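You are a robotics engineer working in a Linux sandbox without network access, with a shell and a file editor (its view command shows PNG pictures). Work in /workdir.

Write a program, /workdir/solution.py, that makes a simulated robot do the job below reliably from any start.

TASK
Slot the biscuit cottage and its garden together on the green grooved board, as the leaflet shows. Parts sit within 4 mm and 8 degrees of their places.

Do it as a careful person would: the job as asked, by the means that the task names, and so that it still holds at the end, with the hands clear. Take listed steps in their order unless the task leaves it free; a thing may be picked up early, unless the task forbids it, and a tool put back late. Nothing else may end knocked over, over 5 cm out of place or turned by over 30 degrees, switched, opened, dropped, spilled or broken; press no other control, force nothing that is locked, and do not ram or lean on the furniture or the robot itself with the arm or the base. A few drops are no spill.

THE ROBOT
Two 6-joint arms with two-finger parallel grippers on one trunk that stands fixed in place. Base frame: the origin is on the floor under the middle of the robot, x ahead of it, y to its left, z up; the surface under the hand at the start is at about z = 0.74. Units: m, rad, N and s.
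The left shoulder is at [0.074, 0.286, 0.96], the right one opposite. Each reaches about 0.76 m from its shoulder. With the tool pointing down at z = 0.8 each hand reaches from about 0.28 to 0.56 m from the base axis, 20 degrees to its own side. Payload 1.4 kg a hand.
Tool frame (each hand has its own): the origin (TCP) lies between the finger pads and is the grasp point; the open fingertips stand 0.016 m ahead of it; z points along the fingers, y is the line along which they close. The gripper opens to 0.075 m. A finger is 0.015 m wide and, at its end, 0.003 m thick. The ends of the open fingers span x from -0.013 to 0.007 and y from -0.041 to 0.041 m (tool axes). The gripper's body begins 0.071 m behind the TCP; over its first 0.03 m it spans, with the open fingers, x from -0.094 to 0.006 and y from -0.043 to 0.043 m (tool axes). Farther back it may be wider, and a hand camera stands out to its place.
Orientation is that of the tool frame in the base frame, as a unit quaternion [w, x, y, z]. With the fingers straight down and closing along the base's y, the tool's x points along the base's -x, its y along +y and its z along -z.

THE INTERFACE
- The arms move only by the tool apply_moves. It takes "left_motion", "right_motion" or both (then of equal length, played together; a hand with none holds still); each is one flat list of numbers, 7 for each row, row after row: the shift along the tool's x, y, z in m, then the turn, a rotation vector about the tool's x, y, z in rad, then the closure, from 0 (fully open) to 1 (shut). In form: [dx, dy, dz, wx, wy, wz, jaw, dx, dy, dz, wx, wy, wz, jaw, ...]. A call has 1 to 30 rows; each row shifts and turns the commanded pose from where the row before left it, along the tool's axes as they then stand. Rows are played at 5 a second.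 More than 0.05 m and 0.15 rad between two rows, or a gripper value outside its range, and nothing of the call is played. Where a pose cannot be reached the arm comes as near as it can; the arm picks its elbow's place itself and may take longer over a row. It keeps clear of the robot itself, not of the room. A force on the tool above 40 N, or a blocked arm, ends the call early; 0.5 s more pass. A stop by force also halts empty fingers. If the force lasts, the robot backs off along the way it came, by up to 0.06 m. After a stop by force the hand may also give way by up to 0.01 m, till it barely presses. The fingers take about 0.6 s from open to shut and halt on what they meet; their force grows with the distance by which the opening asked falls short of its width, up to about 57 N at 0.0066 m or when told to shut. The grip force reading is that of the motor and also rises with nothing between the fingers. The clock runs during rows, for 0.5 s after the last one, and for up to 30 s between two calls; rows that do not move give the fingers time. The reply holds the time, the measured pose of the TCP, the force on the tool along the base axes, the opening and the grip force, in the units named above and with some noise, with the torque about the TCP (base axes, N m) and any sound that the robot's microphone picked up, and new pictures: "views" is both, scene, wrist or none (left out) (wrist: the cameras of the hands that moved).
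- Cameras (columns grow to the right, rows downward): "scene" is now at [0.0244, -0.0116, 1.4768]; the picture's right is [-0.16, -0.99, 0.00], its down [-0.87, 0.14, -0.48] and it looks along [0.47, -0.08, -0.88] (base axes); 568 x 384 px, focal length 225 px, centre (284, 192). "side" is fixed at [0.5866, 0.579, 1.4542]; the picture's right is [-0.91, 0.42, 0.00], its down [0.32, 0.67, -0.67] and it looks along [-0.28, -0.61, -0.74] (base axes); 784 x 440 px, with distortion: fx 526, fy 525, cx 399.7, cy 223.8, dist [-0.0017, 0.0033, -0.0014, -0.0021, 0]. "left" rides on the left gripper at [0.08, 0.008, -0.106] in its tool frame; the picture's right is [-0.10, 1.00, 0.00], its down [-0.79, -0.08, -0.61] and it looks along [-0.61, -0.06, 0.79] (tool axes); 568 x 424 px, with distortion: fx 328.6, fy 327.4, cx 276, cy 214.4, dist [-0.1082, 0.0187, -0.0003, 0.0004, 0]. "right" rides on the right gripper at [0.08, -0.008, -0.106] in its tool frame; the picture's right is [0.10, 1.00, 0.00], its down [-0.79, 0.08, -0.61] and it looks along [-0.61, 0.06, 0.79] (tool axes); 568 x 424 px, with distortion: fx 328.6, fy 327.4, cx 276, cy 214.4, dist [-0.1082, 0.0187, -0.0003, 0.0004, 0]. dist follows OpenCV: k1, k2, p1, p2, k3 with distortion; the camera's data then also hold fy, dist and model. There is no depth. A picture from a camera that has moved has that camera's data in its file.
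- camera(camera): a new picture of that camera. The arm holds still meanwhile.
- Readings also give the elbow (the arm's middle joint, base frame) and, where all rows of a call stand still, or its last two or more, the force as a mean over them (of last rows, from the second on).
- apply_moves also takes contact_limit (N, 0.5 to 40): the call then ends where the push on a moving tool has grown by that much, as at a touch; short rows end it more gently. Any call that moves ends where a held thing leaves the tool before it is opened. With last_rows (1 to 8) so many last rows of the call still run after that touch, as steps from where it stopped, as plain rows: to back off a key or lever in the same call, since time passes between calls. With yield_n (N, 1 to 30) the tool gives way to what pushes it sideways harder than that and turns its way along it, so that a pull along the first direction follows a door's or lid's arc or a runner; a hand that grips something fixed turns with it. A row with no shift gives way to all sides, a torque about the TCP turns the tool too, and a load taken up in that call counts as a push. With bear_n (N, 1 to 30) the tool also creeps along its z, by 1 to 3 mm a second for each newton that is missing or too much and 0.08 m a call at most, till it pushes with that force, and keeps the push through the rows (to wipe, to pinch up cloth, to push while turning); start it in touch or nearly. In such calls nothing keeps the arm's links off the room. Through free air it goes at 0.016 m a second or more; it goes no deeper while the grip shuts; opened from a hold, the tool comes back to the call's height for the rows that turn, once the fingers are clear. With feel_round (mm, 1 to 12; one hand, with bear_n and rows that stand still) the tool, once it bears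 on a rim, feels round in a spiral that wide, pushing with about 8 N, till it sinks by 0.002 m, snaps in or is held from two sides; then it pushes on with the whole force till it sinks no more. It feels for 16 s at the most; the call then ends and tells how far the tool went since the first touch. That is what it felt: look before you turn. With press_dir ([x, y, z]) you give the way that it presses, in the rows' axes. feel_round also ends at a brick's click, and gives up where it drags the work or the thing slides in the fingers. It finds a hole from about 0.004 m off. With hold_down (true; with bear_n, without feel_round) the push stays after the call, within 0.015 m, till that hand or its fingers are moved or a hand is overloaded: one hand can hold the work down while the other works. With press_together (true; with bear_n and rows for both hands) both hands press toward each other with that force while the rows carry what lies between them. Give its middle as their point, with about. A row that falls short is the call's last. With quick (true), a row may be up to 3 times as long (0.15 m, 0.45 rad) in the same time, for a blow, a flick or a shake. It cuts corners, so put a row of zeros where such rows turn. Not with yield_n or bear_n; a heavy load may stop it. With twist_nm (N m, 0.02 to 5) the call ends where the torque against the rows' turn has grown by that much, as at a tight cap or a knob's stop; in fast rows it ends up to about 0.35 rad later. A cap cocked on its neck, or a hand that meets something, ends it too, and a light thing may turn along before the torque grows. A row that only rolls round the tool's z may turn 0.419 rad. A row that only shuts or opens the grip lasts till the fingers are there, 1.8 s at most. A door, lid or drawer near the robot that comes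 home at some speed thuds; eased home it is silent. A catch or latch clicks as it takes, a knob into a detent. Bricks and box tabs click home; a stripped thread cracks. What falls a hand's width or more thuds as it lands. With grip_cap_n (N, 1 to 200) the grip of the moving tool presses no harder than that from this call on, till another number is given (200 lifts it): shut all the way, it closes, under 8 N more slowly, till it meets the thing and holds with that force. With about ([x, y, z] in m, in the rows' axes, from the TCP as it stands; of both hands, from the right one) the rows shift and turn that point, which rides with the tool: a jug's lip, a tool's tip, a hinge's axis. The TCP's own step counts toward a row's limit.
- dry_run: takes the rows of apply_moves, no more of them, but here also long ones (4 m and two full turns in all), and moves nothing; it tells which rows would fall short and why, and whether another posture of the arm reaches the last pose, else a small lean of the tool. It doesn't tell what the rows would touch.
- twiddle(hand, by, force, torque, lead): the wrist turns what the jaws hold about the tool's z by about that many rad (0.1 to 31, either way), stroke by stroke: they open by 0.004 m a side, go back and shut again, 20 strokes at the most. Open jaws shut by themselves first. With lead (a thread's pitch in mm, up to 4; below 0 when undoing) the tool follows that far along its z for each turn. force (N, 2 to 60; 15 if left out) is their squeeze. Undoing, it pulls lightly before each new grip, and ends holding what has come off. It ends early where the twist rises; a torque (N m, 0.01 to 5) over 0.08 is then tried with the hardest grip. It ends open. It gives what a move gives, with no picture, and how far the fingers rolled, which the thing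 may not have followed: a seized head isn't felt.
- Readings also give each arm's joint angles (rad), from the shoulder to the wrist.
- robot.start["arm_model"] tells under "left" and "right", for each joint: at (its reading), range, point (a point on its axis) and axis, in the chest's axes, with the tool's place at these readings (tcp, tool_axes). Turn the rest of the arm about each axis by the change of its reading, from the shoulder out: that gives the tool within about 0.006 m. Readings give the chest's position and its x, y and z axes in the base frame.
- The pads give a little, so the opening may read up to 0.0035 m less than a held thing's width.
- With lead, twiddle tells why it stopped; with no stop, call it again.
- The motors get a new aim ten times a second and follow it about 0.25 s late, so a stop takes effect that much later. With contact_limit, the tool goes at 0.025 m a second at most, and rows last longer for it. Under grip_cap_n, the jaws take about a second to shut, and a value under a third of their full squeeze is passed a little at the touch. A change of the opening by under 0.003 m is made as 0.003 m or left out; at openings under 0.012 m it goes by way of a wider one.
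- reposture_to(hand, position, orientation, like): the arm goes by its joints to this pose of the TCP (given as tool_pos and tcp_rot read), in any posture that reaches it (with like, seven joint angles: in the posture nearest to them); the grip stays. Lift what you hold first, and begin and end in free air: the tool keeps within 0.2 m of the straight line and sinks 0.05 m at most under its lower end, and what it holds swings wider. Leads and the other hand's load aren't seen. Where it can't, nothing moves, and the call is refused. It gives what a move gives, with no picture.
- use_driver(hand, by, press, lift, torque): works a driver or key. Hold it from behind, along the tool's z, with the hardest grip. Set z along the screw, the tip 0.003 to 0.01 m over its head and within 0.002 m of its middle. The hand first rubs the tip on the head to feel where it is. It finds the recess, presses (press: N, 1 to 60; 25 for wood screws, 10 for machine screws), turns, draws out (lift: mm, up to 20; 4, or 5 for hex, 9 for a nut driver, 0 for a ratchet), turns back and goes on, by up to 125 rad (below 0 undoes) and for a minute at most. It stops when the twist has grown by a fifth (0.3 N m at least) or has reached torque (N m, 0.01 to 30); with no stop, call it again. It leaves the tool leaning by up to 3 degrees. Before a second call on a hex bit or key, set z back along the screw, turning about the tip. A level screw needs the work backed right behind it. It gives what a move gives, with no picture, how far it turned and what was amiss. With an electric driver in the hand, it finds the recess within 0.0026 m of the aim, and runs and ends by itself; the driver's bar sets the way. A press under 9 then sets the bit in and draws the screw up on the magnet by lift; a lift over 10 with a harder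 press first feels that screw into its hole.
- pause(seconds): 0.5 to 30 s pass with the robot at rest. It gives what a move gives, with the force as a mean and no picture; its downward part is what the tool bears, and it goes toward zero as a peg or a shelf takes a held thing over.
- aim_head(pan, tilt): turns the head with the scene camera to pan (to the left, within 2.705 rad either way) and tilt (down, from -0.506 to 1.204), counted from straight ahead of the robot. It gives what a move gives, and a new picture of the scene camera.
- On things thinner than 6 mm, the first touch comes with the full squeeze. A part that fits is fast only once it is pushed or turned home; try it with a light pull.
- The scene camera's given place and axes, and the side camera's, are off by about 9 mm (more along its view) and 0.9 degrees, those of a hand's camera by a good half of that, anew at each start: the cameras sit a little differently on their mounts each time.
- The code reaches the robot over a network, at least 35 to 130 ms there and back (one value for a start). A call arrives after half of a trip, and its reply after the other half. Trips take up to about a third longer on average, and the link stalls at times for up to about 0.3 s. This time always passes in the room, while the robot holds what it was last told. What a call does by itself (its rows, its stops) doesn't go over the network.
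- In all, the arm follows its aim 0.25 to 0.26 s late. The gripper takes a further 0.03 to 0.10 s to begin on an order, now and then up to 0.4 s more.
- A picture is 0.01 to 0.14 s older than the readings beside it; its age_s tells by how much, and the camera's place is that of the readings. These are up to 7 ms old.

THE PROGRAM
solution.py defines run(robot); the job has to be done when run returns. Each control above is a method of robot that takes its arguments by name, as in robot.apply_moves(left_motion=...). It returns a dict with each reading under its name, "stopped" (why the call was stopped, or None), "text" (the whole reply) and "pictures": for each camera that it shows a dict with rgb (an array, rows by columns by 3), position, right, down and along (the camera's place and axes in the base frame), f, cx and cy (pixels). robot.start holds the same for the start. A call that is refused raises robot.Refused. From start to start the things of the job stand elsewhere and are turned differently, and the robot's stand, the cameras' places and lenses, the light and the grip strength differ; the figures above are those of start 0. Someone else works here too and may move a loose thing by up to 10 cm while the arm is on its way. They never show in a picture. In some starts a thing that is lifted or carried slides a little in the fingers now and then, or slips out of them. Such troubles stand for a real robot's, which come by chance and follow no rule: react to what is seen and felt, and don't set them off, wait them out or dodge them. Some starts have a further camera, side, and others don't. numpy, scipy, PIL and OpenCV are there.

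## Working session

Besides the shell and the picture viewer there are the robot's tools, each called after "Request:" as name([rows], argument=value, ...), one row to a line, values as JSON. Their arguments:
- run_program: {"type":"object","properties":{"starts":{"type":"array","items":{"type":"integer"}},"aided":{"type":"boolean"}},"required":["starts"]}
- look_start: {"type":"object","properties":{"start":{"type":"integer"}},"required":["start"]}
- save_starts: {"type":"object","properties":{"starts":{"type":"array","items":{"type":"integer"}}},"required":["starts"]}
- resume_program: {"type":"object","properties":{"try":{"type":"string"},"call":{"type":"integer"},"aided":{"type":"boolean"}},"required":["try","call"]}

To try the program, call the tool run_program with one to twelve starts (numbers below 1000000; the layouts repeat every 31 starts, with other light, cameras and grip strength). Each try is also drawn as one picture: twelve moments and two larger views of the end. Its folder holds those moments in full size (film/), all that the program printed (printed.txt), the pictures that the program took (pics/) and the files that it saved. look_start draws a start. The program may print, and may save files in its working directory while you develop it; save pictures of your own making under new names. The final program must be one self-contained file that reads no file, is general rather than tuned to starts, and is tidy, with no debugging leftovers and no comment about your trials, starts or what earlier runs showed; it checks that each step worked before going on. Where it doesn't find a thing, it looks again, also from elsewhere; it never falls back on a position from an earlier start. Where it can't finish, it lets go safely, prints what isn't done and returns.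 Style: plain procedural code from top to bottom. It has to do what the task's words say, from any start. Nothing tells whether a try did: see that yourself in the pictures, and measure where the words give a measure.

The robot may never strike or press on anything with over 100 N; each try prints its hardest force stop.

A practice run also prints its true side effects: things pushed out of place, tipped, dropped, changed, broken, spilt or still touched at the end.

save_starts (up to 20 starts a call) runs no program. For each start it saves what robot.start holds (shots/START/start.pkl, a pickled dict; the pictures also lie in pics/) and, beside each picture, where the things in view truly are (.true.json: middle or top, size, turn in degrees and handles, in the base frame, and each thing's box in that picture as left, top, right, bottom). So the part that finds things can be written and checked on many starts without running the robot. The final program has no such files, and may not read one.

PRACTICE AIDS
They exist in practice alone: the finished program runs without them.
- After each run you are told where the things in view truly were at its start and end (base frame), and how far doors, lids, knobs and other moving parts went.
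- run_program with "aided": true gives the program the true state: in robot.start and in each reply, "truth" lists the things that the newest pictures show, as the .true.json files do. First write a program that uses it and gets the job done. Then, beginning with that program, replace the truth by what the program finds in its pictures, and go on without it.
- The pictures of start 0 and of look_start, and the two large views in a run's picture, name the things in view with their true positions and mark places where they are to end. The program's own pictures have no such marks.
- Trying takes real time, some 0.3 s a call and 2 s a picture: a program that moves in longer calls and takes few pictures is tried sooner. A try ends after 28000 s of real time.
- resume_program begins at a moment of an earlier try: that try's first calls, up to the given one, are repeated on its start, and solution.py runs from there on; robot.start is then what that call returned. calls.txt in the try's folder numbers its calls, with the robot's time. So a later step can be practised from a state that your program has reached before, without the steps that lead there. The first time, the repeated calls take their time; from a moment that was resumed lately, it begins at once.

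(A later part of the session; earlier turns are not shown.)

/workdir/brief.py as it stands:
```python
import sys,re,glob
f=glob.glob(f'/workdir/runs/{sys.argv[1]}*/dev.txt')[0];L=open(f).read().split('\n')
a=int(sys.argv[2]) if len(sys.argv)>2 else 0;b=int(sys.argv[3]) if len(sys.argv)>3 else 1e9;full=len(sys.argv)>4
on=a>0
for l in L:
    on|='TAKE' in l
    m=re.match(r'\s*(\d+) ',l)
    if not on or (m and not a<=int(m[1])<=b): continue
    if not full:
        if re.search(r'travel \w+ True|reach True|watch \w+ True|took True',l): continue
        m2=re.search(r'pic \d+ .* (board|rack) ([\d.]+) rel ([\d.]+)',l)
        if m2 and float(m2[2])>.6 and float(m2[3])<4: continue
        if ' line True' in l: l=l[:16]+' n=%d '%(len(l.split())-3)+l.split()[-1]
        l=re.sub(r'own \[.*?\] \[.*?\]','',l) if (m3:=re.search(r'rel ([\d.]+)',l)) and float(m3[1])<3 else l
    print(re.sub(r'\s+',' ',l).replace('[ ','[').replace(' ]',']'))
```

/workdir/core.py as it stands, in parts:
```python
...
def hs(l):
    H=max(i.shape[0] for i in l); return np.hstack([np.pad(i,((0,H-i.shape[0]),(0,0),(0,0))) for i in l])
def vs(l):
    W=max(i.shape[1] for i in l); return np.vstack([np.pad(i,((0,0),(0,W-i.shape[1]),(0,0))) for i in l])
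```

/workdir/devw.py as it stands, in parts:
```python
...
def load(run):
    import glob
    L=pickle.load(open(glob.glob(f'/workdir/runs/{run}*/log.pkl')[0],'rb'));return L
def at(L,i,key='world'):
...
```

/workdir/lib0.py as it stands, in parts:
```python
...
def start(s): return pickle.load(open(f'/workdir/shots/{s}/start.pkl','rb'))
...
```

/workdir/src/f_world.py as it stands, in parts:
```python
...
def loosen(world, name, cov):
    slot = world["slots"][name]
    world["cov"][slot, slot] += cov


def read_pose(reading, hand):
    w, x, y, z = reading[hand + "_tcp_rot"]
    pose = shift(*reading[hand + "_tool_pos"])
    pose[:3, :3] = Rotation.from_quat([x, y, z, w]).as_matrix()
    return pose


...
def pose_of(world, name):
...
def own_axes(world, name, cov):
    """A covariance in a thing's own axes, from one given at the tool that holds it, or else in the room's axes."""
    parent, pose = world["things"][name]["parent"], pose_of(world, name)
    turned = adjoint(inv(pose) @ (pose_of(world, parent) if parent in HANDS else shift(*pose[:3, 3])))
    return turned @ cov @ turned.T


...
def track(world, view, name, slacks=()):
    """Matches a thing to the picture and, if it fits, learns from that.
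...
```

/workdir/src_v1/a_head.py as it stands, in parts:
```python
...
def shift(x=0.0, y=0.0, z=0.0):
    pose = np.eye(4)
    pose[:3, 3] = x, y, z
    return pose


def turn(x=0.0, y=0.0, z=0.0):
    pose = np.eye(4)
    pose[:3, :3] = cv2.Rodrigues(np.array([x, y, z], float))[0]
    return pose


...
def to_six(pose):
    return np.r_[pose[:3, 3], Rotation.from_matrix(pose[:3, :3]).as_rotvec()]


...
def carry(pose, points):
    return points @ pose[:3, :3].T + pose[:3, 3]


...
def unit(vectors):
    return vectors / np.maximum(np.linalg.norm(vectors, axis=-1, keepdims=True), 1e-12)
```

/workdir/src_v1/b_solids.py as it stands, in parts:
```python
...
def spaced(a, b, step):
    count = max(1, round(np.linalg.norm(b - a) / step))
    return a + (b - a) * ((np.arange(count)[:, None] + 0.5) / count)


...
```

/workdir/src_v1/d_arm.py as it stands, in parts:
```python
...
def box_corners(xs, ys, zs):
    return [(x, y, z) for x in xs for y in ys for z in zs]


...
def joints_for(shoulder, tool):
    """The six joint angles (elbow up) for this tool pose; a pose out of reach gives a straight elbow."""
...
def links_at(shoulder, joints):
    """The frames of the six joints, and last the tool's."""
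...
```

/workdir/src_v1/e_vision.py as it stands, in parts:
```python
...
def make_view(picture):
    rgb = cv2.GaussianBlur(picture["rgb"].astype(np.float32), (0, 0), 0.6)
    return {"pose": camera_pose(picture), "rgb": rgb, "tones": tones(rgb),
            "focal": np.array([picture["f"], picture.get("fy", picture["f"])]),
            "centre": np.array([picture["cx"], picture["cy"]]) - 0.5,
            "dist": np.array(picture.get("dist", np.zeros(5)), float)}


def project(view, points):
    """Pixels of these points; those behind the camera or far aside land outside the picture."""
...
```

View /workdir/start0/pics/000_side.png

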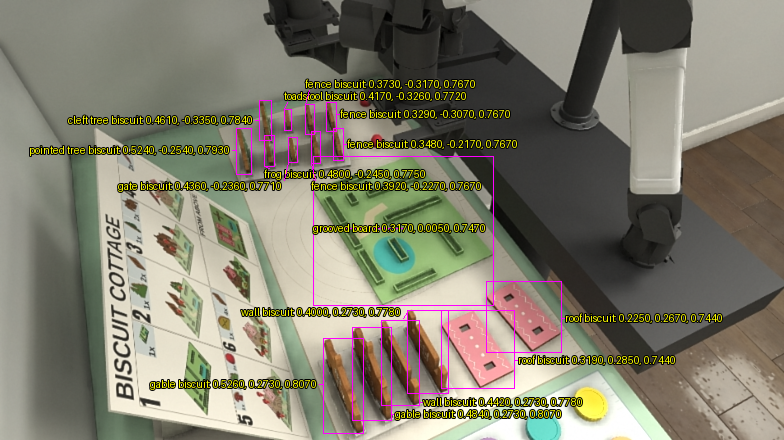

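View /workdir/start0/pics/000_scene.png

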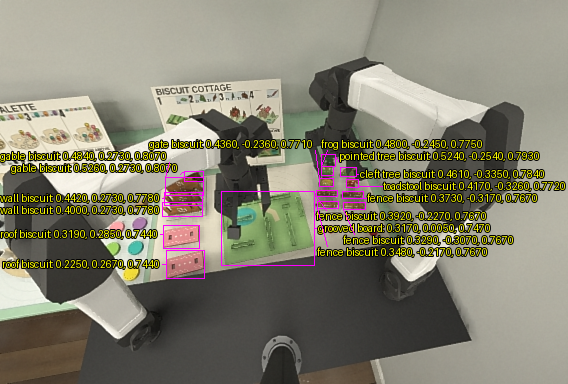

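```bash
cd /workdir && ls runs/019_start2 runs/019_start2/film; cat v/room2.py v/t1.py v/t3.py lib0.py; python brief.py 019_start2 | cut -c1-220 | head -150
```

```text
runs/019_start2:
calls.txt
dev.txt
film
film.png
lens.pkl
log.pkl
pics
printed.txt
solution.py
steps.pkl

runs/019_start2/film:
00_0s.png
01_36s.png
02_86s.png
03_141s.png
04_208s.png
05_297s.png
06_464s.png
07_642s.png
08_843s.png
09_993s.png
10_1175s.png
11_1307s.png
import sys;sys.path.insert(0,'/workdir')
from devw import *
ims=[]
for s in range(31):
    st=start(s);v=make_view(st['pictures']['scene']);T=truth(s)
    X,Y=np.meshgrid(np.arange(.9,.1,-.003),np.arange(-.25,-.62,-.002),indexing='ij')
    px=project(v,np.c_[X.ravel(),Y.ravel(),np.full(X.size,.74)]).reshape(*X.shape,2)
    im=sample(v['rgb'],px).clip(0,255).astype('u1')[...,::-1].copy();im[~in_picture(v,px,0)]=0
    for y in (-.4,-.45,-.5,-.55):
        c=int((-.25-y)/.002)
        for r in range(0,267,30): cv2.line(im,(c,r),(c,r+6),(0,0,255))
    g=rack_pose(T,'garden rack')
    cv2.putText(im,'%d %.2f'%(s,g[1,3]),(5,20),0,.5,(0,0,255))
    ims.append(im)
cv2.imwrite('v/room.png',vs([hs(ims[i:i+8]) for i in range(0,len(ims),8)]))
import sys;sys.path.insert(0,'/workdir')
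from devw import *
import glob
from lib0 import loadpic
r=pickle.load(open(glob.glob('runs/%s*/r.pkl'%sys.argv[1])[0],'rb'))
L=load(sys.argv[2]);w=[e for e in L if e['call']>=int(sys.argv[3])][0]['world']
take_reading(w,r)
B=arm_now(w,'right')
for b in B: 
    s=skin_of([b]);print(s.min(0).round(3),s.max(0).round(3))
print(w['room'][2],true_joints(w,'right'),joint_bias(w,'right'))
ims=[]
for f in sorted(glob.glob('runs/%s*/pics/*scene.png'%sys.argv[1]))[-2:]:
    v=make_view(loadpic(f));im=cv2.resize(v['rgb'].astype('u1')[...,::-1],None,fx=1.5,fy=1.5,interpolation=cv2.INTER_CUBIC)
    for p in project(v,skin_of(B[2:5]))[::2]: cv2.circle(im,tuple((p*1.5).astype(int)),1,(0,0,255),-1)
    ims.append(im)
cv2.imwrite('v/t1.png',hs(ims))
import sys;sys.path.insert(0,'/workdir')
from devw import *
L=load(sys.argv[1]);ims=[]
for a in sys.argv[2:]:
    i,n=a.split(':');i=int(i);n=n.replace('_',' ')
    w,v=at(L,i,'after');im=show(w,v,[n],z=4)
    p=project(v,skin_of(bodies_of(w,[n])));p=(np.array(v['rgb'].shape[1::-1])-p)*4
    lo=np.maximum(p.min(0)-50,0).astype(int);hi=(p.max(0)+50).astype(int)
    ims.append(im[lo[1]:hi[1],lo[0]:hi[0]])
    print(i,'cam in part frame',(carry(inv(pose_of(w,n)),v['pose'][:3,3])*1e3).round())
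cv2.imwrite('v/t3.png',vs([hs(ims[i:i+2]) for i in range(0,len(ims),2)]))
import json,glob,pickle,numpy as np
def truth(s):
    T={}
    for f in sorted(glob.glob(f'/workdir/shots/{s}/pics/*.true.json')):
        for t in json.load(open(f))['things']:
            T[(t['name'],tuple(t['centre']))]=t
    return list(T.values())
def start(s): return pickle.load(open(f'/workdir/shots/{s}/start.pkl','rb'))
import cv2
def ray(p,u,v):
    K=np.array([[p['f'],0,p['cx']],[0,p.get('fy',p['f']),p['cy']],[0,0,1]])
    d=np.array(p.get('dist',np.zeros(5)),float)
    x,y=cv2.undistortPoints(np.array([[[u,v]]],float),K,d)[0,0]
    return x*np.array(p['right'])+y*np.array(p['down'])+np.array(p['along'])
def onz(p,u,v,z):
    r=ray(p,u,v); o=np.array(p['position']); return o+r*(z-o[2])/r[2]
def loadpic(path):
    p=json.load(open(path[:-4]+'.json')); p['rgb']=cv2.imread(path)[...,::-1].copy()
    for k in ('position','right','down','along'): p[k]=np.array(p[k])
    return p
def tri(obs):
    A=np.zeros((3,3));b=np.zeros(3)
    for p,u,v in obs:
        r=ray(p,u,v);r/=np.linalg.norm(r);M=np.eye(3)-np.outer(r,r);A+=M;b+=M@p['position']
    return np.linalg.solve(A,b)
 103 TAKE cleft tree 8 right face-7 at [-11. 0. 58.] tilt 0 cost 0.0 to board [82. 56.] call 40
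 156 pic 18 left cleft tree 8 0.75 rel 1.5 TRUE-EST [0.2 -0.7 -1.] tilt 0/0
 159 pic 19 right cleft tree 8 0.53 rel 0.7 TRUE-EST [0.2 0.2 -1.4] tilt 0/0
 162 line True n=2 14.9/0.4/2
 165 lower True 14.9/0.4/2 8.2/1.4/4 1.0/0.2/4
 168 pic 20 left cleft tree 8 0.75 rel 0.4 TRUE-EST [-0.9 0.3 -0.8] tilt 0/0
 173 pic 21 left cleft tree 8 0.86 rel 0.5 TRUE-EST [-0.8 -0.7 -0.1] tilt 0/0
 173 set True cleft tree 8 misfit [0.2 0.4] pre 0.8/1.1/-0 call 62 t 155.8
 173 TAKE wall 1 left face-21 at [0. 0. 50.] tilt 0 cost 0.1 to board [-9. 36.] call 62
 223 pic 23 right wall 1 0.73 rel 2.6 TRUE-EST [1. -0.5 -0.7] tilt 0/1
 226 pic 24 left wall 1 0.75 rel 1.0 TRUE-EST [0. -0.4 -1.3] tilt 0/0
 233 line True n=6 13.3/0.5/0
 238 lower True 13.3/0.5/0 8.6/0.9/4 1.5/0.4/5 1.4/0.6/8
 242 pic 25 right wall 1 0.72 rel 2.2 TRUE-EST [0.1 -0.6 0.2] tilt 0/0
 248 pic 26 right wall 1 0.81 rel 0.6 TRUE-EST [0.2 -1. 0.4] tilt 0/1
 248 set True wall 1 misfit [0.7 1.4] pre -0.2/0.8/0 call 89 t 213.7
 249 TAKE wall 2 left edge-21 at [-0. -2. 61.] tilt 0 cost 1.6 to board [-81. 36.] call 89
 280 pic 28 right wall 2 0.71 rel 5.5 own [-0.4 -2.5 -1.2] [-0.4 0.2 0.2] TRUE-EST [3.9 -1.8 1.2] tilt 1/1
 282 pic 29 left wall 2 0.52 rel 4.4 own [0.8 3.8 0.6] [0.1 -0.1 0.1] TRUE-EST [0.8 -1.2 -0.5] tilt 1/1
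 286 line True n=4 13.4/0.5/1
 299 lower True 13.4/0.5/1 8.6/1.4/4 8.1/1.5/11 W 0.2/1.1/4
 302 pic 30 right wall 2 0.7 rel 2.0 TRUE-EST [2.7 -1.2 1.5] tilt 1/1
 307 pic 31 right wall 2 0.84 rel 0.5 TRUE-EST [1. -1.3 0.2] tilt 0/1
 307 set True wall 2 misfit [0.7 1.1] pre -0.5/2.8/-0 call 112 t 260.4
 307 TAKE pointed tree 9 right edge-21 at [-0. -2. 64.] tilt 0 cost 0.5 to board [82. 56.] call 112
 341 pic 33 left pointed tree 9 0.78 rel 1.7 TRUE-EST [-1.4 -1.5 -0.1] tilt 1/1
 343 pic 34 right pointed tree 9 0.67 rel 1.1 TRUE-EST [-0.7 -1.1 -0.3] tilt 1/1
 346 line True n=3 76.5/0.8/1
 360 lower True 76.5/0.8/1 71.5/1.6/4 63.2/1.7/4 54.8/0.9/3 46.6/0.4/3 38.5/0.9/3 31.0/0.5/4 22.0/0.4/3 14.9/0.6/4 6.4/0.5/3 -0.7/1.1/4
 362 pic 35 left pointed tree 9 0.6 rel 1.0 TRUE-EST [-0.6 -0.8 0.6] tilt 0/0
 367 pic 36 left pointed tree 9 0.87 rel 0.6 TRUE-EST [-0.7 -0.1 -0.2] tilt 0/0
 367 set True pointed tree 9 misfit [0.4 0.4] pre -0.6/1.2/0 call 142 t 315.3
 367 TAKE gable 3 left face+21 at [0. 0. 86.] tilt 0 cost 0.3 to board [-45. 70.] call 142
 403 pic 38 right board 0.59 rel 2.5 
 403 pic 38 right gable 3 0.82 rel 0.9 TRUE-EST [0.8 -1.6 -0.8] tilt 1/1
 406 pic 39 left gable 3 0.58 rel 0.9 TRUE-EST [0.8 -1.6 -0.4] tilt 1/1
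 411 line True n=4 63.6/0.2/-4
 426 lower True 63.6/0.2/-4 58.3/0.7/-2 55.1/0.9/3 46.1/0.6/2 37.5/0.6/1 29.2/0.5/1 23.1/1.7/3 14.5/0.3/2 5.9/1.0/1 1.0/0.4/5
 428 pic 40 right board 0.57 rel 0.5 
 429 pic 40 right gable 3 0.72 rel 1.4 TRUE-EST [0.3 -1.5 -0.1] tilt 1/0
 435 pic 41 right board 0.59 rel 0.7 
 435 pic 41 right gable 3 0.64 rel 0.2 TRUE-EST [0.2 -1.2 -0.1] tilt 0/0
 435 set True gable 3 misfit [0.3 0.4] pre 1.1/0.5/1 call 174 t 374.4
 435 TAKE gable 4 left edge-21 at [-0. -2. 116.] tilt 0 cost 0.8 to board [-45. 1.] call 174
 440 pic 42 left house rack 0.52 rel 1.9 
 469 pic 43 right gable 4 0.63 rel 0.9 TRUE-EST [1.6 -1.7 0.3] tilt 1/1
 471 pic 44 left gable 4 0.59 rel 0.9 TRUE-EST [1.4 -2.1 0.2] tilt 1/1
 474 line True n=3 67.0/0.2/-2
 490 lower True 67.0/0.2/-2 60.8/0.8/-1 53.9/1.0/0 48.7/1.3/3 39.4/0.5/2 32.1/0.3/3 22.9/0.7/2 16.8/0.7/4 7.8/0.7/3 -0.2/0.3/3
 494 pic 45 right gable 4 0.55 rel 0.7 TRUE-EST [1.7 -1.8 1.] tilt 0/0
 499 pic 46 right gable 4 0.59 rel 0.8 TRUE-EST [0.6 -1.4 -0.4] tilt 0/0
 499 set True gable 4 misfit [0.8 0.2] pre -0.0/1.9/0 call 204 t 426.9
 500 TAKE roof 1 right edge-35 at [-9. 0. 17.] tilt 0 cost 0.6 to board [-10. 36.] call 204
 508 pic 47 right roof 1 0.98 rel 4.6 own [0.3 0. -0.] [0. -0. 0.] 
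 531 pic 48 left board 0.59 rel 0.5 
 531 pic 48 left roof 1 0.88 rel 3.2 own [1.3 -0.2 1.] [-0.3 -0.8 0.2] TRUE-EST [-0.3 -1.3 1.] tilt 56/34
 533 pic 49 right board 0.54 rel 1.1 
 533 pic 49 right roof 1 0.89 rel 0.7 TRUE-EST [0. -1.3 0.] tilt 56/34
 537 line True n=4 18.7/0.6/-0
 543 lower True 18.7/0.6/-0 13.5/0.9/-0 9.6/1.1/1 4.7/1.0/1 -0.3/2.0/1
 546 pic 50 left board 0.59 rel 0.1 
 546 pic 50 left roof 1 0.87 rel 1.9 TRUE-EST [-0.2 -1.5 1.2] tilt 56/34
 551 pic 51 left roof 1 0.91 rel 0.5 TRUE-EST [0.1 -1.2 -0.2] tilt 55/34
 551 set True roof 1 misfit [0.4 0.3] pre -0.3/1.0/-1 call 233 t 478.5
 551 TAKE roof 2 left edge+0 at [-0. 0. 16.] tilt 0 cost 0.0 to board [-80. 36.] call 233
 555 pic 52 left roof 2 0.93 rel 1.4 
 585 pic 53 right roof 2 0.93 rel 1.7 TRUE-EST [0.8 -1.5 -0.] tilt 123/33
 588 pic 54 left roof 2 0.83 rel 0.8 TRUE-EST [0.5 -1.2 -0.1] tilt 123/33
 592 line True n=4 17.2/0.4/2
 628 lower False 17.2/0.4/2 14.7/2.0/4 12.7/3.1/8 W 11.7/2.3/7 11.0/2.4/11 W 10.7/2.8/10 10.4/2.6/12
 644 pic 55 right roof 2 0.86 rel 2.7 TRUE-EST [0.2 -2.9 2.2] tilt 125/35
 646 pic 56 left roof 2 0.84 rel 0.2 TRUE-EST [-0.3 -2.5 1.4] tilt 125/35
 654 line True n=8 18.0/0.8/2
 694 lower False 18.0/0.8/2 14.3/0.5/3 11.0/2.0/5 10.2/1.7/9 W 9.7/2.0/8 9.4/3.0/12 W 8.6/2.8/11 8.8/3.2/13
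 709 pic 57 right roof 2 0.69 rel 2.2 TRUE-EST [1.1 -1. 0.6] tilt 125/34
 712 pic 58 left roof 2 0.83 rel 0.2 TRUE-EST [0.3 -1.3 0.6] tilt 125/34
 719 line True n=9 18.0/0.7/3
 728 lower True 18.0/0.7/3 15.1/2.0/5 9.3/1.2/4 4.7/1.4/4 -0.2/1.0/5
 731 pic 59 right roof 2 0.8 rel 1.4 TRUE-EST [0.2 -1.3 1.2] tilt 124/34
 737 pic 60 right roof 2 0.68 rel 3.6 own [-0.8 1.8 2.9] [4.9 -0.3 0.1] TRUE-EST [1.7 -1.4 -2.] tilt 125/29
 737 set True roof 2 misfit [3.4 4.9] pre 1.6/2.3/1 call 299 t 602.0
 738 TAKE toadstool 6 right edge-42 at [-0. -4. 29.] tilt 0 cost 1.4 to board [-85. -52.] call 299
 770 pic 62 left toadstool 6 0.79 rel 0.8 TRUE-EST [1.4 -1. -1.1] tilt 0/0
 773 pic 63 right toadstool 6 0.74 rel 0.5 TRUE-EST [0.9 -1.5 -0.5] tilt 0/0
 779 line True n=6 12.8/0.6/1
 784 lower True 12.8/0.6/1 8.5/0.8/5 0.4/1.7/5
 787 pic 64 left toadstool 6 0.81 rel 0.2 TRUE-EST [0.4 -1.4 -0.3] tilt 1/1
 794 pic 65 left toadstool 6 0.87 rel 0.5 TRUE-EST [-0.3 -0.8 0.2] tilt 0/0
 794 set True toadstool 6 misfit [0.3 0.6] pre 0.5/1.2/0 call 326 t 653.6
 794 TAKE frog 7 right face-14 at [0. 0. 42.] tilt 0 cost 0.0 to board [62. -34.] call 326
 834 pic 67 left frog 7 0.68 rel 0.9 TRUE-EST [-0. -0. -0.8] tilt 1/1
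 838 pic 68 right frog 7 0.59 rel 0.5 TRUE-EST [-0.4 -0.7 -0.3] tilt 1/1
 847 line True n=8 13.4/0.4/2
 852 lower True 13.4/0.4/2 7.5/0.3/4 0.5/1.2/5
 856 pic 69 left frog 7 0.76 rel 1.0 TRUE-EST [-0.8 -0.2 0.1] tilt 1/0
 863 pic 70 left frog 7 0.68 rel 0.4 TRUE-EST [-0.3 -0.5 0.1] tilt 0/0
 863 set True frog 7 misfit [0.2 0.2] pre 0.9/0.4/0 call 355 t 706.3
 863 TAKE gumdrop 2 left edge-21 at [-6. 0. 19.] tilt 0 cost 0.1 to board [-45. 70.] call 355
 872 pic 71 left gumdrop 2 0.65 rel 4.0 own [1.3 -0.1 0.] [-0. -0. -3.2] 
 896 pic 72 right gumdrop 2 0.93 rel 1.5 
 899 pic 73 left gumdrop 2 0.93 rel 1.7 
 907 line True n=6 14.5/0.2/3
 910 lower True 14.5/0.2/3 4.5/1.0/1 0.9/0.3/4
 913 pic 74 right gumdrop 2 0.95 rel 0.7 
 920 pic 75 right gumdrop 2 0.97 rel 0.5 
 920 set True gumdrop 2 misfit [0.6 0.3] pre 2.1/0.5/1 call 381 t 752.9
 920 TAKE gumdrop 1 right edge-21 at [-6. 0. 19.] tilt 0 cost 0.1 to board [-45. 1.] call 381
 925 travel right False [0.426 -0.076 0.944] lead [1.4 1. 1.1] [-0.1 -0.1 0.1] call 382
 925 took False 0.0748 0.1 call 382
 926 TAKE gumdrop 1 right edge-21 at [-6. 0. 19.] tilt 0 cost 1.1 to board [-45. 1.] call 382
 927 travel right False [0.426 -0.076 0.944] lead [1.4 1. 1.1] [-0.1 -0.1 0.1] call 382
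 927 took False 0.0748 0.1 call 382
 927 TAKE gumdrop 1 right edge+21 at [6. 0. 19.] tilt 0 cost 1.7 to board [-45. 1.] call 382
 936 pic 76 right gumdrop 1 0.7 rel 2.2 
 963 pic 77 left gumdrop 1 1.0 rel 1.9 
 966 pic 78 right gumdrop 1 0.9 rel 0.7 
 970 line True n=4 14.6/0.7/3
 977 lower True 14.6/0.7/3 7.7/0.4/4 -0.1/0.7/4
 981 pic 79 left gumdrop 1 0.87 rel 0.2 
 989 pic 80 left gumdrop 1 0.75 rel 0.6 
 989 set True gumdrop 1 misfit [0.5 0.] pre -0.1/0.2/0 call 411 t 814.5
 989 TAKE gate 5 right face+0 at [0. 0. 37.] tilt 0 cost 0.0 to board [0. -92.] call 411
1034 pic 82 left gate 5 0.91 rel 1.5 TRUE-EST [0.4 -0.4 -1.2] tilt 1/0
1036 pic 83 right gate 5 0.57 rel 1.0 TRUE-EST [0.5 -0.2 -1.3] tilt 1/0
1040 line True n=3 12.7/0.7/1
1059 lower True 12.7/0.7/1 10.6/1.8/7 W 4.9/1.1/1 1.5/0.7/4 1.3/0.8/8
1063 pic 84 left gate 5 0.85 rel 0.5 TRUE-EST [0.8 0.4 -1.] tilt 1/0
1070 pic 85 left gate 5 0.81 rel 0.4 TRUE-EST [0.5 0.3 0.4] tilt 0/0
1070 set True gate 5 misfit [0.3 0.3] pre 1.1/0.5/0 call 440 t 875.2
1077 TAKE fence 3 right face-35 at [-17. 0. 30.] tilt 0 cost 0.8 to board [-132. -40.] call 440
1128 pic 87 left fence 3 0.67 rel 2.1 TRUE-EST [-0.4 -1.9 -0.] tilt 0/1
1131 pic 88 right fence 3 0.79 rel 0.3 TRUE-EST [-0.6 -1.8 0.1] tilt 0/1
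1135 line True n=3 14.3/0.3/2
1157 lower False 14.3/0.3/2 9.3/1.8/5 8.7/3.5/12 W 8.2/5.3/11 7.7/5.2/14
1189 pic 89 left fence 3 0.38 rel 0.0 TRUE-EST [-0. -0.5 -0.8] tilt 3/2
1192 pic 90 right board 0.6 rel 0.9 
1192 pic 90 right fence 3 0.88 rel 6.0 own [5.7 -0.5 -1.9] [-0.5 -3.1 -0.6] TRUE-EST [-0.9 -5.7 1.6] tilt 3/5
1198 line True n=5 15.8/0.7/2
1236 lower True 15.8/0.7/2 9.3/0.3/4 6.5/1.0/9 W 6.7/2.5/9 6.6/2.1/15 W -0.7/3.5/7
1240 pic 91 left fence 3 0.57 rel 2.8 TRUE-EST [0.1 -1.7 0.5] tilt 1/0
1245 pic 92 left fence 3 0.56 rel 0.4 TRUE-EST [0.9 -1.9 0.2] tilt 0/0
1245 set True fence 3 misfit [0.4 0.4] pre -0.5/1.2/-1 call 481 t 982.4
1249 TAKE fence 4 right face-7 at [0. 0. 30.] tilt 0 cost 0.3 to board [-72. -92.] call 481
1299 pic 94 left fence 4 0.57 rel 1.0 TRUE-EST [0.1 -1.2 -0.1] tilt 0/0
1301 pic 95 right board 0.6 rel 1.0 
1301 pic 95 right fence 4 0.68 rel 0.3 TRUE-EST [0.4 -0.9 -0.3] tilt 0/0
1304 line True n=2 16.5/0.7/2
1311 lower True 16.5/0.7/2 9.1/1.4/2 2.0/0.6/3 0.5/0.4/5
1315 pic 96 left fence 4 0.63 rel 0.4 TRUE-EST [0.5 -0.7 -0.2] tilt 0/1
1322 pic 97 left fence 4 0.55 rel 0.2 TRUE-EST [0.4 -0.7 0.1] tilt 0/0
```

View /workdir/runs/019_start2/film.png

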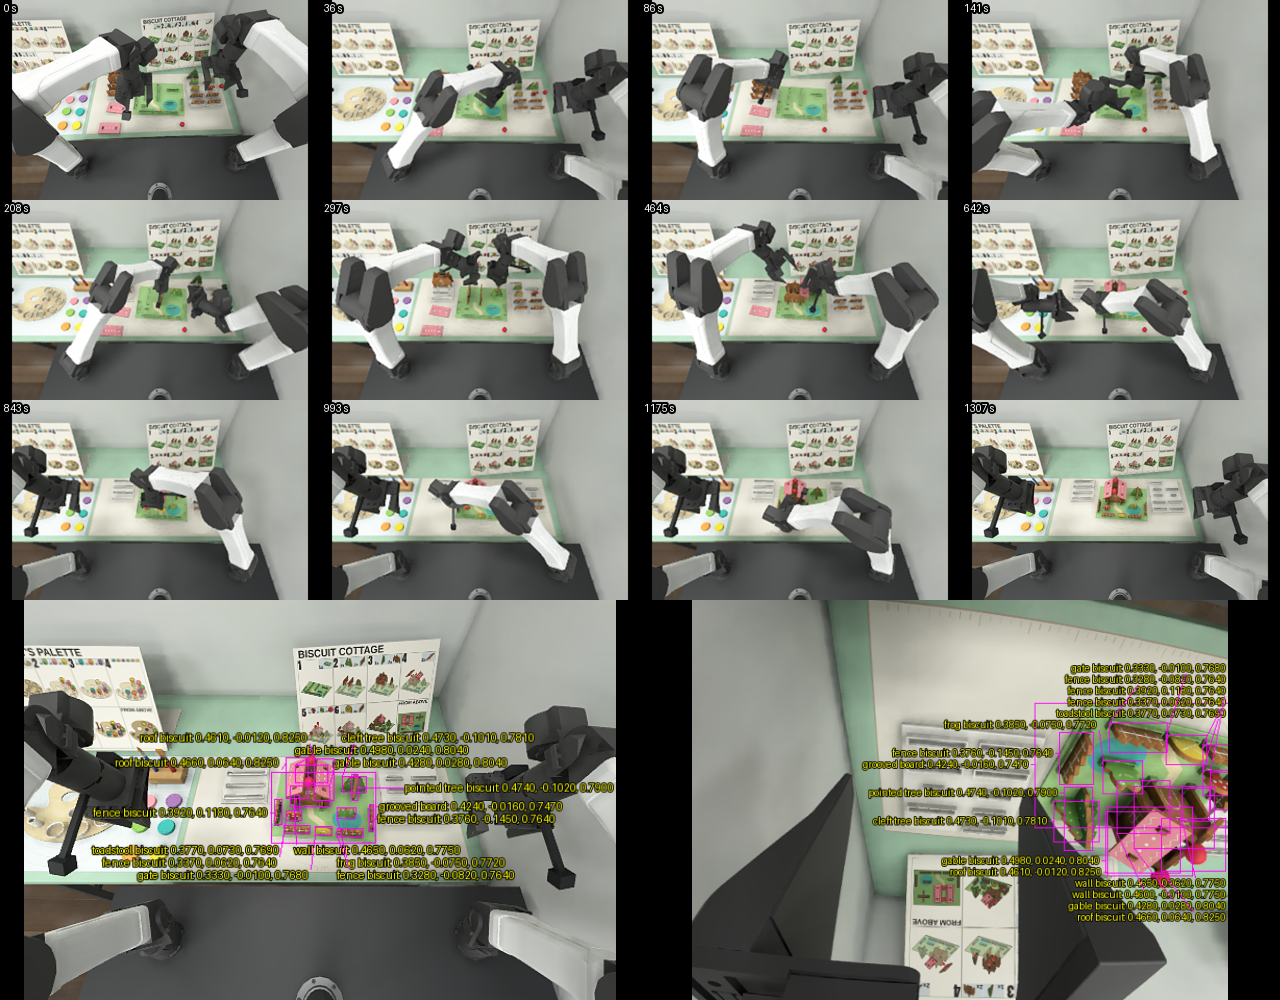

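```bash
cd /workdir && export OMP_NUM_THREADS=1 && python v/room2.py && cat runs/019_start2/printed.txt && python - <<'E'
import pickle
s=pickle.load(open('shots/0/start.pkl','rb'))
print(s.keys())
import pprint
pprint.pprint(s['arm_model']['right'])
E
```

```text
dict_keys(['stopped', 'text', 't', 'left_tool_pos', 'left_tcp_rot', 'left_force', 'left_wrist_torque', 'left_grip_width', 'left_gripper_force', 'left_joint angles', 'left_elbow', 'right_tool_pos', 'right_tcp_rot', 'right_force', 'right_wrist_torque', 'right_grip_width', 'right_gripper_force', 'right_joint angles', 'right_elbow', 'chest position', 'chest axes', 'head pan, tilt', 'pictures', 'arm_model'])
{'at': [0.29967, 0.2611, 0.0, 1.54689, 1.32889, 1.56451, 0.30194],
 'axis': [[0.0, 0.0, 1.0],
          [-0.2951, 0.9555, 0.0],
          [0.0, 0.0, 0.0],
          [-0.2951, 0.9555, 0.0],
          [-0.2951, 0.9555, 0.0],
          [-0.9554, -0.2951, -0.0046],
          [0.0026, 0.0073, -1.0]],
 'point': [[0.06, -0.3, -0.0409],
           [0.0791, -0.2941, 0.0],
           [0.0791, -0.2941, 0.0],
           [0.1442, -0.274, 0.255],
           [0.3852, -0.1995, 0.2558],
           [0.4233, -0.1878, 0.182],
           [0.3857, -0.1992, 0.1465]],
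 'range': [[-2.58309, 3.01942],
           [-1.53589, 2.05949],
           [0.0, 0.0],
           [0.03491, 3.05433],
           [-1.53589, 1.53589],
           [0.03491, 3.10669],
           [-2.05949, 2.05949]],
 'slides': [False, False, False, False, False, False, False],
 'tcp': [0.342, -0.1981, 0.0154],
 'tool_axes': [[-1.0, 0.0023, -0.0026],
               [0.0023, 1.0, 0.0073],
               [0.0026, 0.0073, -1.0]]}
```

View /workdir/v/room.png

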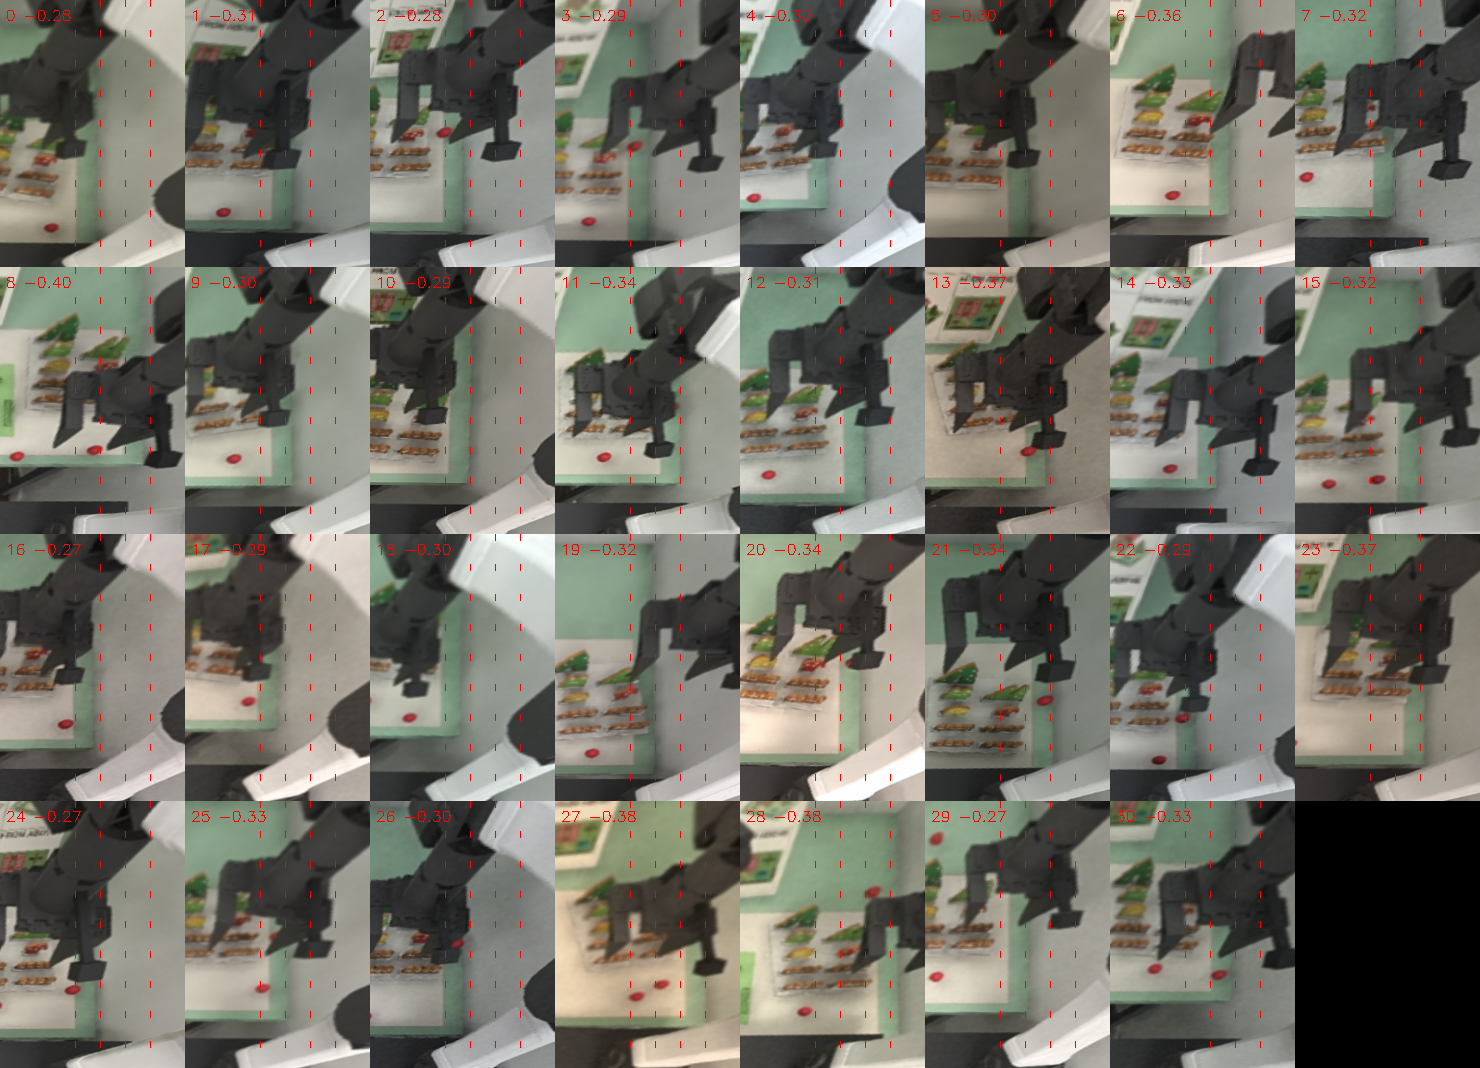

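```bash
cd /workdir && export OMP_NUM_THREADS=1 && cat > v/arm.py <<'E'
import sys;sys.path.insert(0,'/workdir')
from devw import *
import itertools
BOX={1:[((-36,36),(-36,36),(-40,264))],2:[((-45,85),(-50,50),(-45,98)),((85,245),(-36,36),(24,96))],3:[((-35,110),(-36,36),(-40,75))]}
def wire(im,v,T,b,z,col):
    C=np.array(box_corners(*b))*MM
    for i,j in itertools.combinations(range(8),2):
        if (C[i]!=C[j]).sum()==1:
            p=project(v,carry(T,spaced(C[i],C[j],.01)))
            if (p>-500).all(): cv2.polylines(im,[(p*z).astype(int)],False,col,1,cv2.LINE_AA)
ims=[]
for s,c in ((0,'scene'),(6,'scene'),(0,'side'),(int(sys.argv[1]),'side')):
    st=start(s)
    if c not in st['pictures']: continue
    v=make_view(st['pictures'][c]);z=1.3 if c=='scene' else .95
    im=cv2.resize(v['rgb'].astype('u1')[...,::-1],None,fx=z,fy=z,interpolation=cv2.INTER_CUBIC)
    for h in HANDS:
        L=links_at(SHOULDER[h],joints_for(SHOULDER[h],read_pose(st,h)))
        for k,bs in BOX.items():
            for b in bs: wire(im,v,L[k],b,z,[0,(0,0,255),(255,0,0),(0,200,0)][k])
    wire(im,v,np.eye(4),((-40,40),(-40,40),(854,1300)),z,(0,200,255))
    ims.append(im)
cv2.imwrite('v/a.png',vs([hs(ims[:2]),hs(ims[2:])]))
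print([s for s in range(31) if 'side' in start(s)['pictures']])
E
python v/arm.py 2
```

```text
[0, 1, 2, 3, 4, 5, 6, 7, 8, 9, 10, 11, 12, 13, 14, 15, 16, 17, 18, 19, 20, 21, 22, 23, 24, 25, 26, 27, 28, 29, 30]
```

View /workdir/v/a.png

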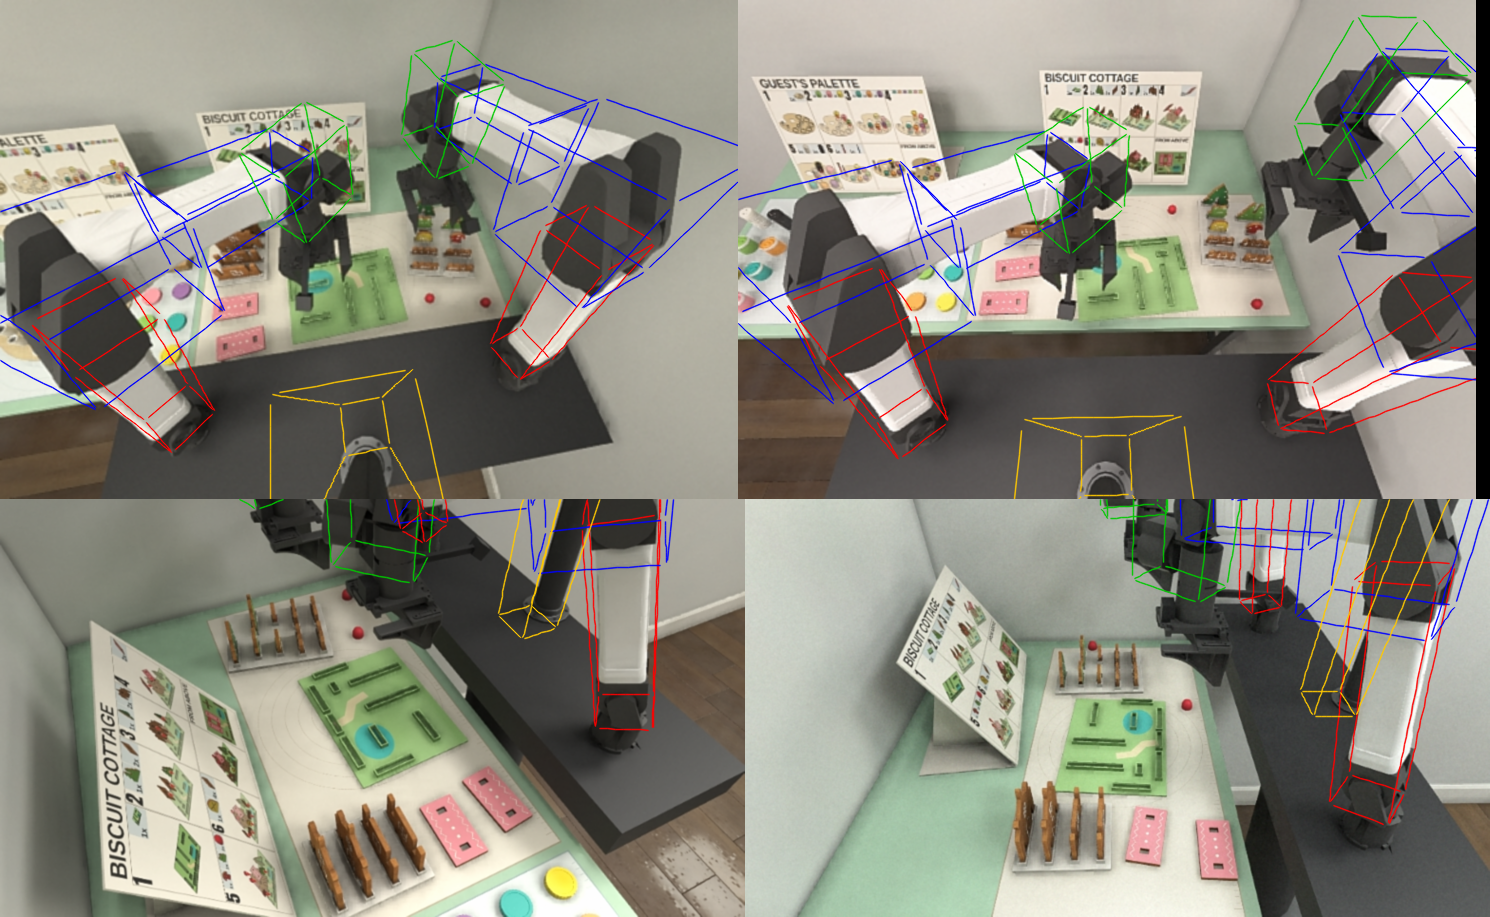

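```bash
cd /workdir && export OMP_NUM_THREADS=1 && cat > v/tl.py <<'E'
import sys,re,glob,copy;sys.path.insert(0,'/workdir')
from devw import *
import core
def terr(w,name,T):
    k=w['things'][name]['kind'];B=[t for t in T if 'board' in t['name']];P=[t for t in T if t['name'].startswith(k)]
    if not(B and P): return -1
    Bt=shift(*B[0]['centre'][:2],TABLE_Z)@turn(z=B[0]['yaw']*DEG)
    e=carry(inv(pose_of(w,'board'))@pose_of(w,name),(SKINS[k].min(0)+SKINS[k].max(0))/2)
    return min(np.linalg.norm(carry(inv(Bt),np.array(t['centre']))-e) for t in P)*1e3
for run in sys.argv[1:]:
    L=load(run);txt=open(glob.glob(f'runs/{run}*/dev.txt')[0]).read()
    seen={}
    for m in re.finditer(r'pic (\d+) \w+ ([a-z ]+ \d|board|\w+ rack) ',txt): seen.setdefault(int(m[1]),[]).append(m[2])
    for i,names in seen.items():
        if len(names)>3: continue
        w,v=at(L,i)
        for n in names:
            par=w['things'][n]['parent']
            if n=='board' or 'rack' in n: track(w,v,n,NUDGED);continue
            if par not in('board',*HANDS): continue
            out=[]
            for sl in [np.zeros((6,6)),*(UNSETTLED if par=='board' else SLIDES)]:
                u=copy.deepcopy(w);loosen(u,n,own_axes(u,n,sl));g=core.GOOD_SHARE;core.GOOD_SHARE=0;s=core.track(u,v,n);core.GOOD_SHARE=g
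                d=to_six(inv(w['things'][n]['local'])@u['things'][n]['local'])
                out.append('%.2f e%.1f a%.0f'%(s or 0,terr(u,n,L[i]['truth'] or []),np.linalg.norm(d[3:])/DEG))
            S=[float(o.split()[0]) for o in out]
            print(run[4:],i,v['camera'][0],n,par,'sy%.1f'%abs(unit(carry(inv(pose_of(w,n)),v['pose'][:3,3]))[1]),' | '.join(out),'*' if max(S)>S[0]+.05 else '','LOW' if S[0]<.5 else '',flush=True)
E
(python v/tl.py 019_start2 019_start11 019_start12 > v/tl1.txt 2>&1 &  python v/tl.py 019_start0 019_start9 019_start21 > v/tl2.txt 2>&1; wait); cat v/tl1.txt v/tl2.txt | wc -l; cat v/tl1.txt v/tl2.txt | grep -E '\*|LOW|Err'
```

```text
10
KeyError: ' roof 1'
KeyError: ' roof 1'
```

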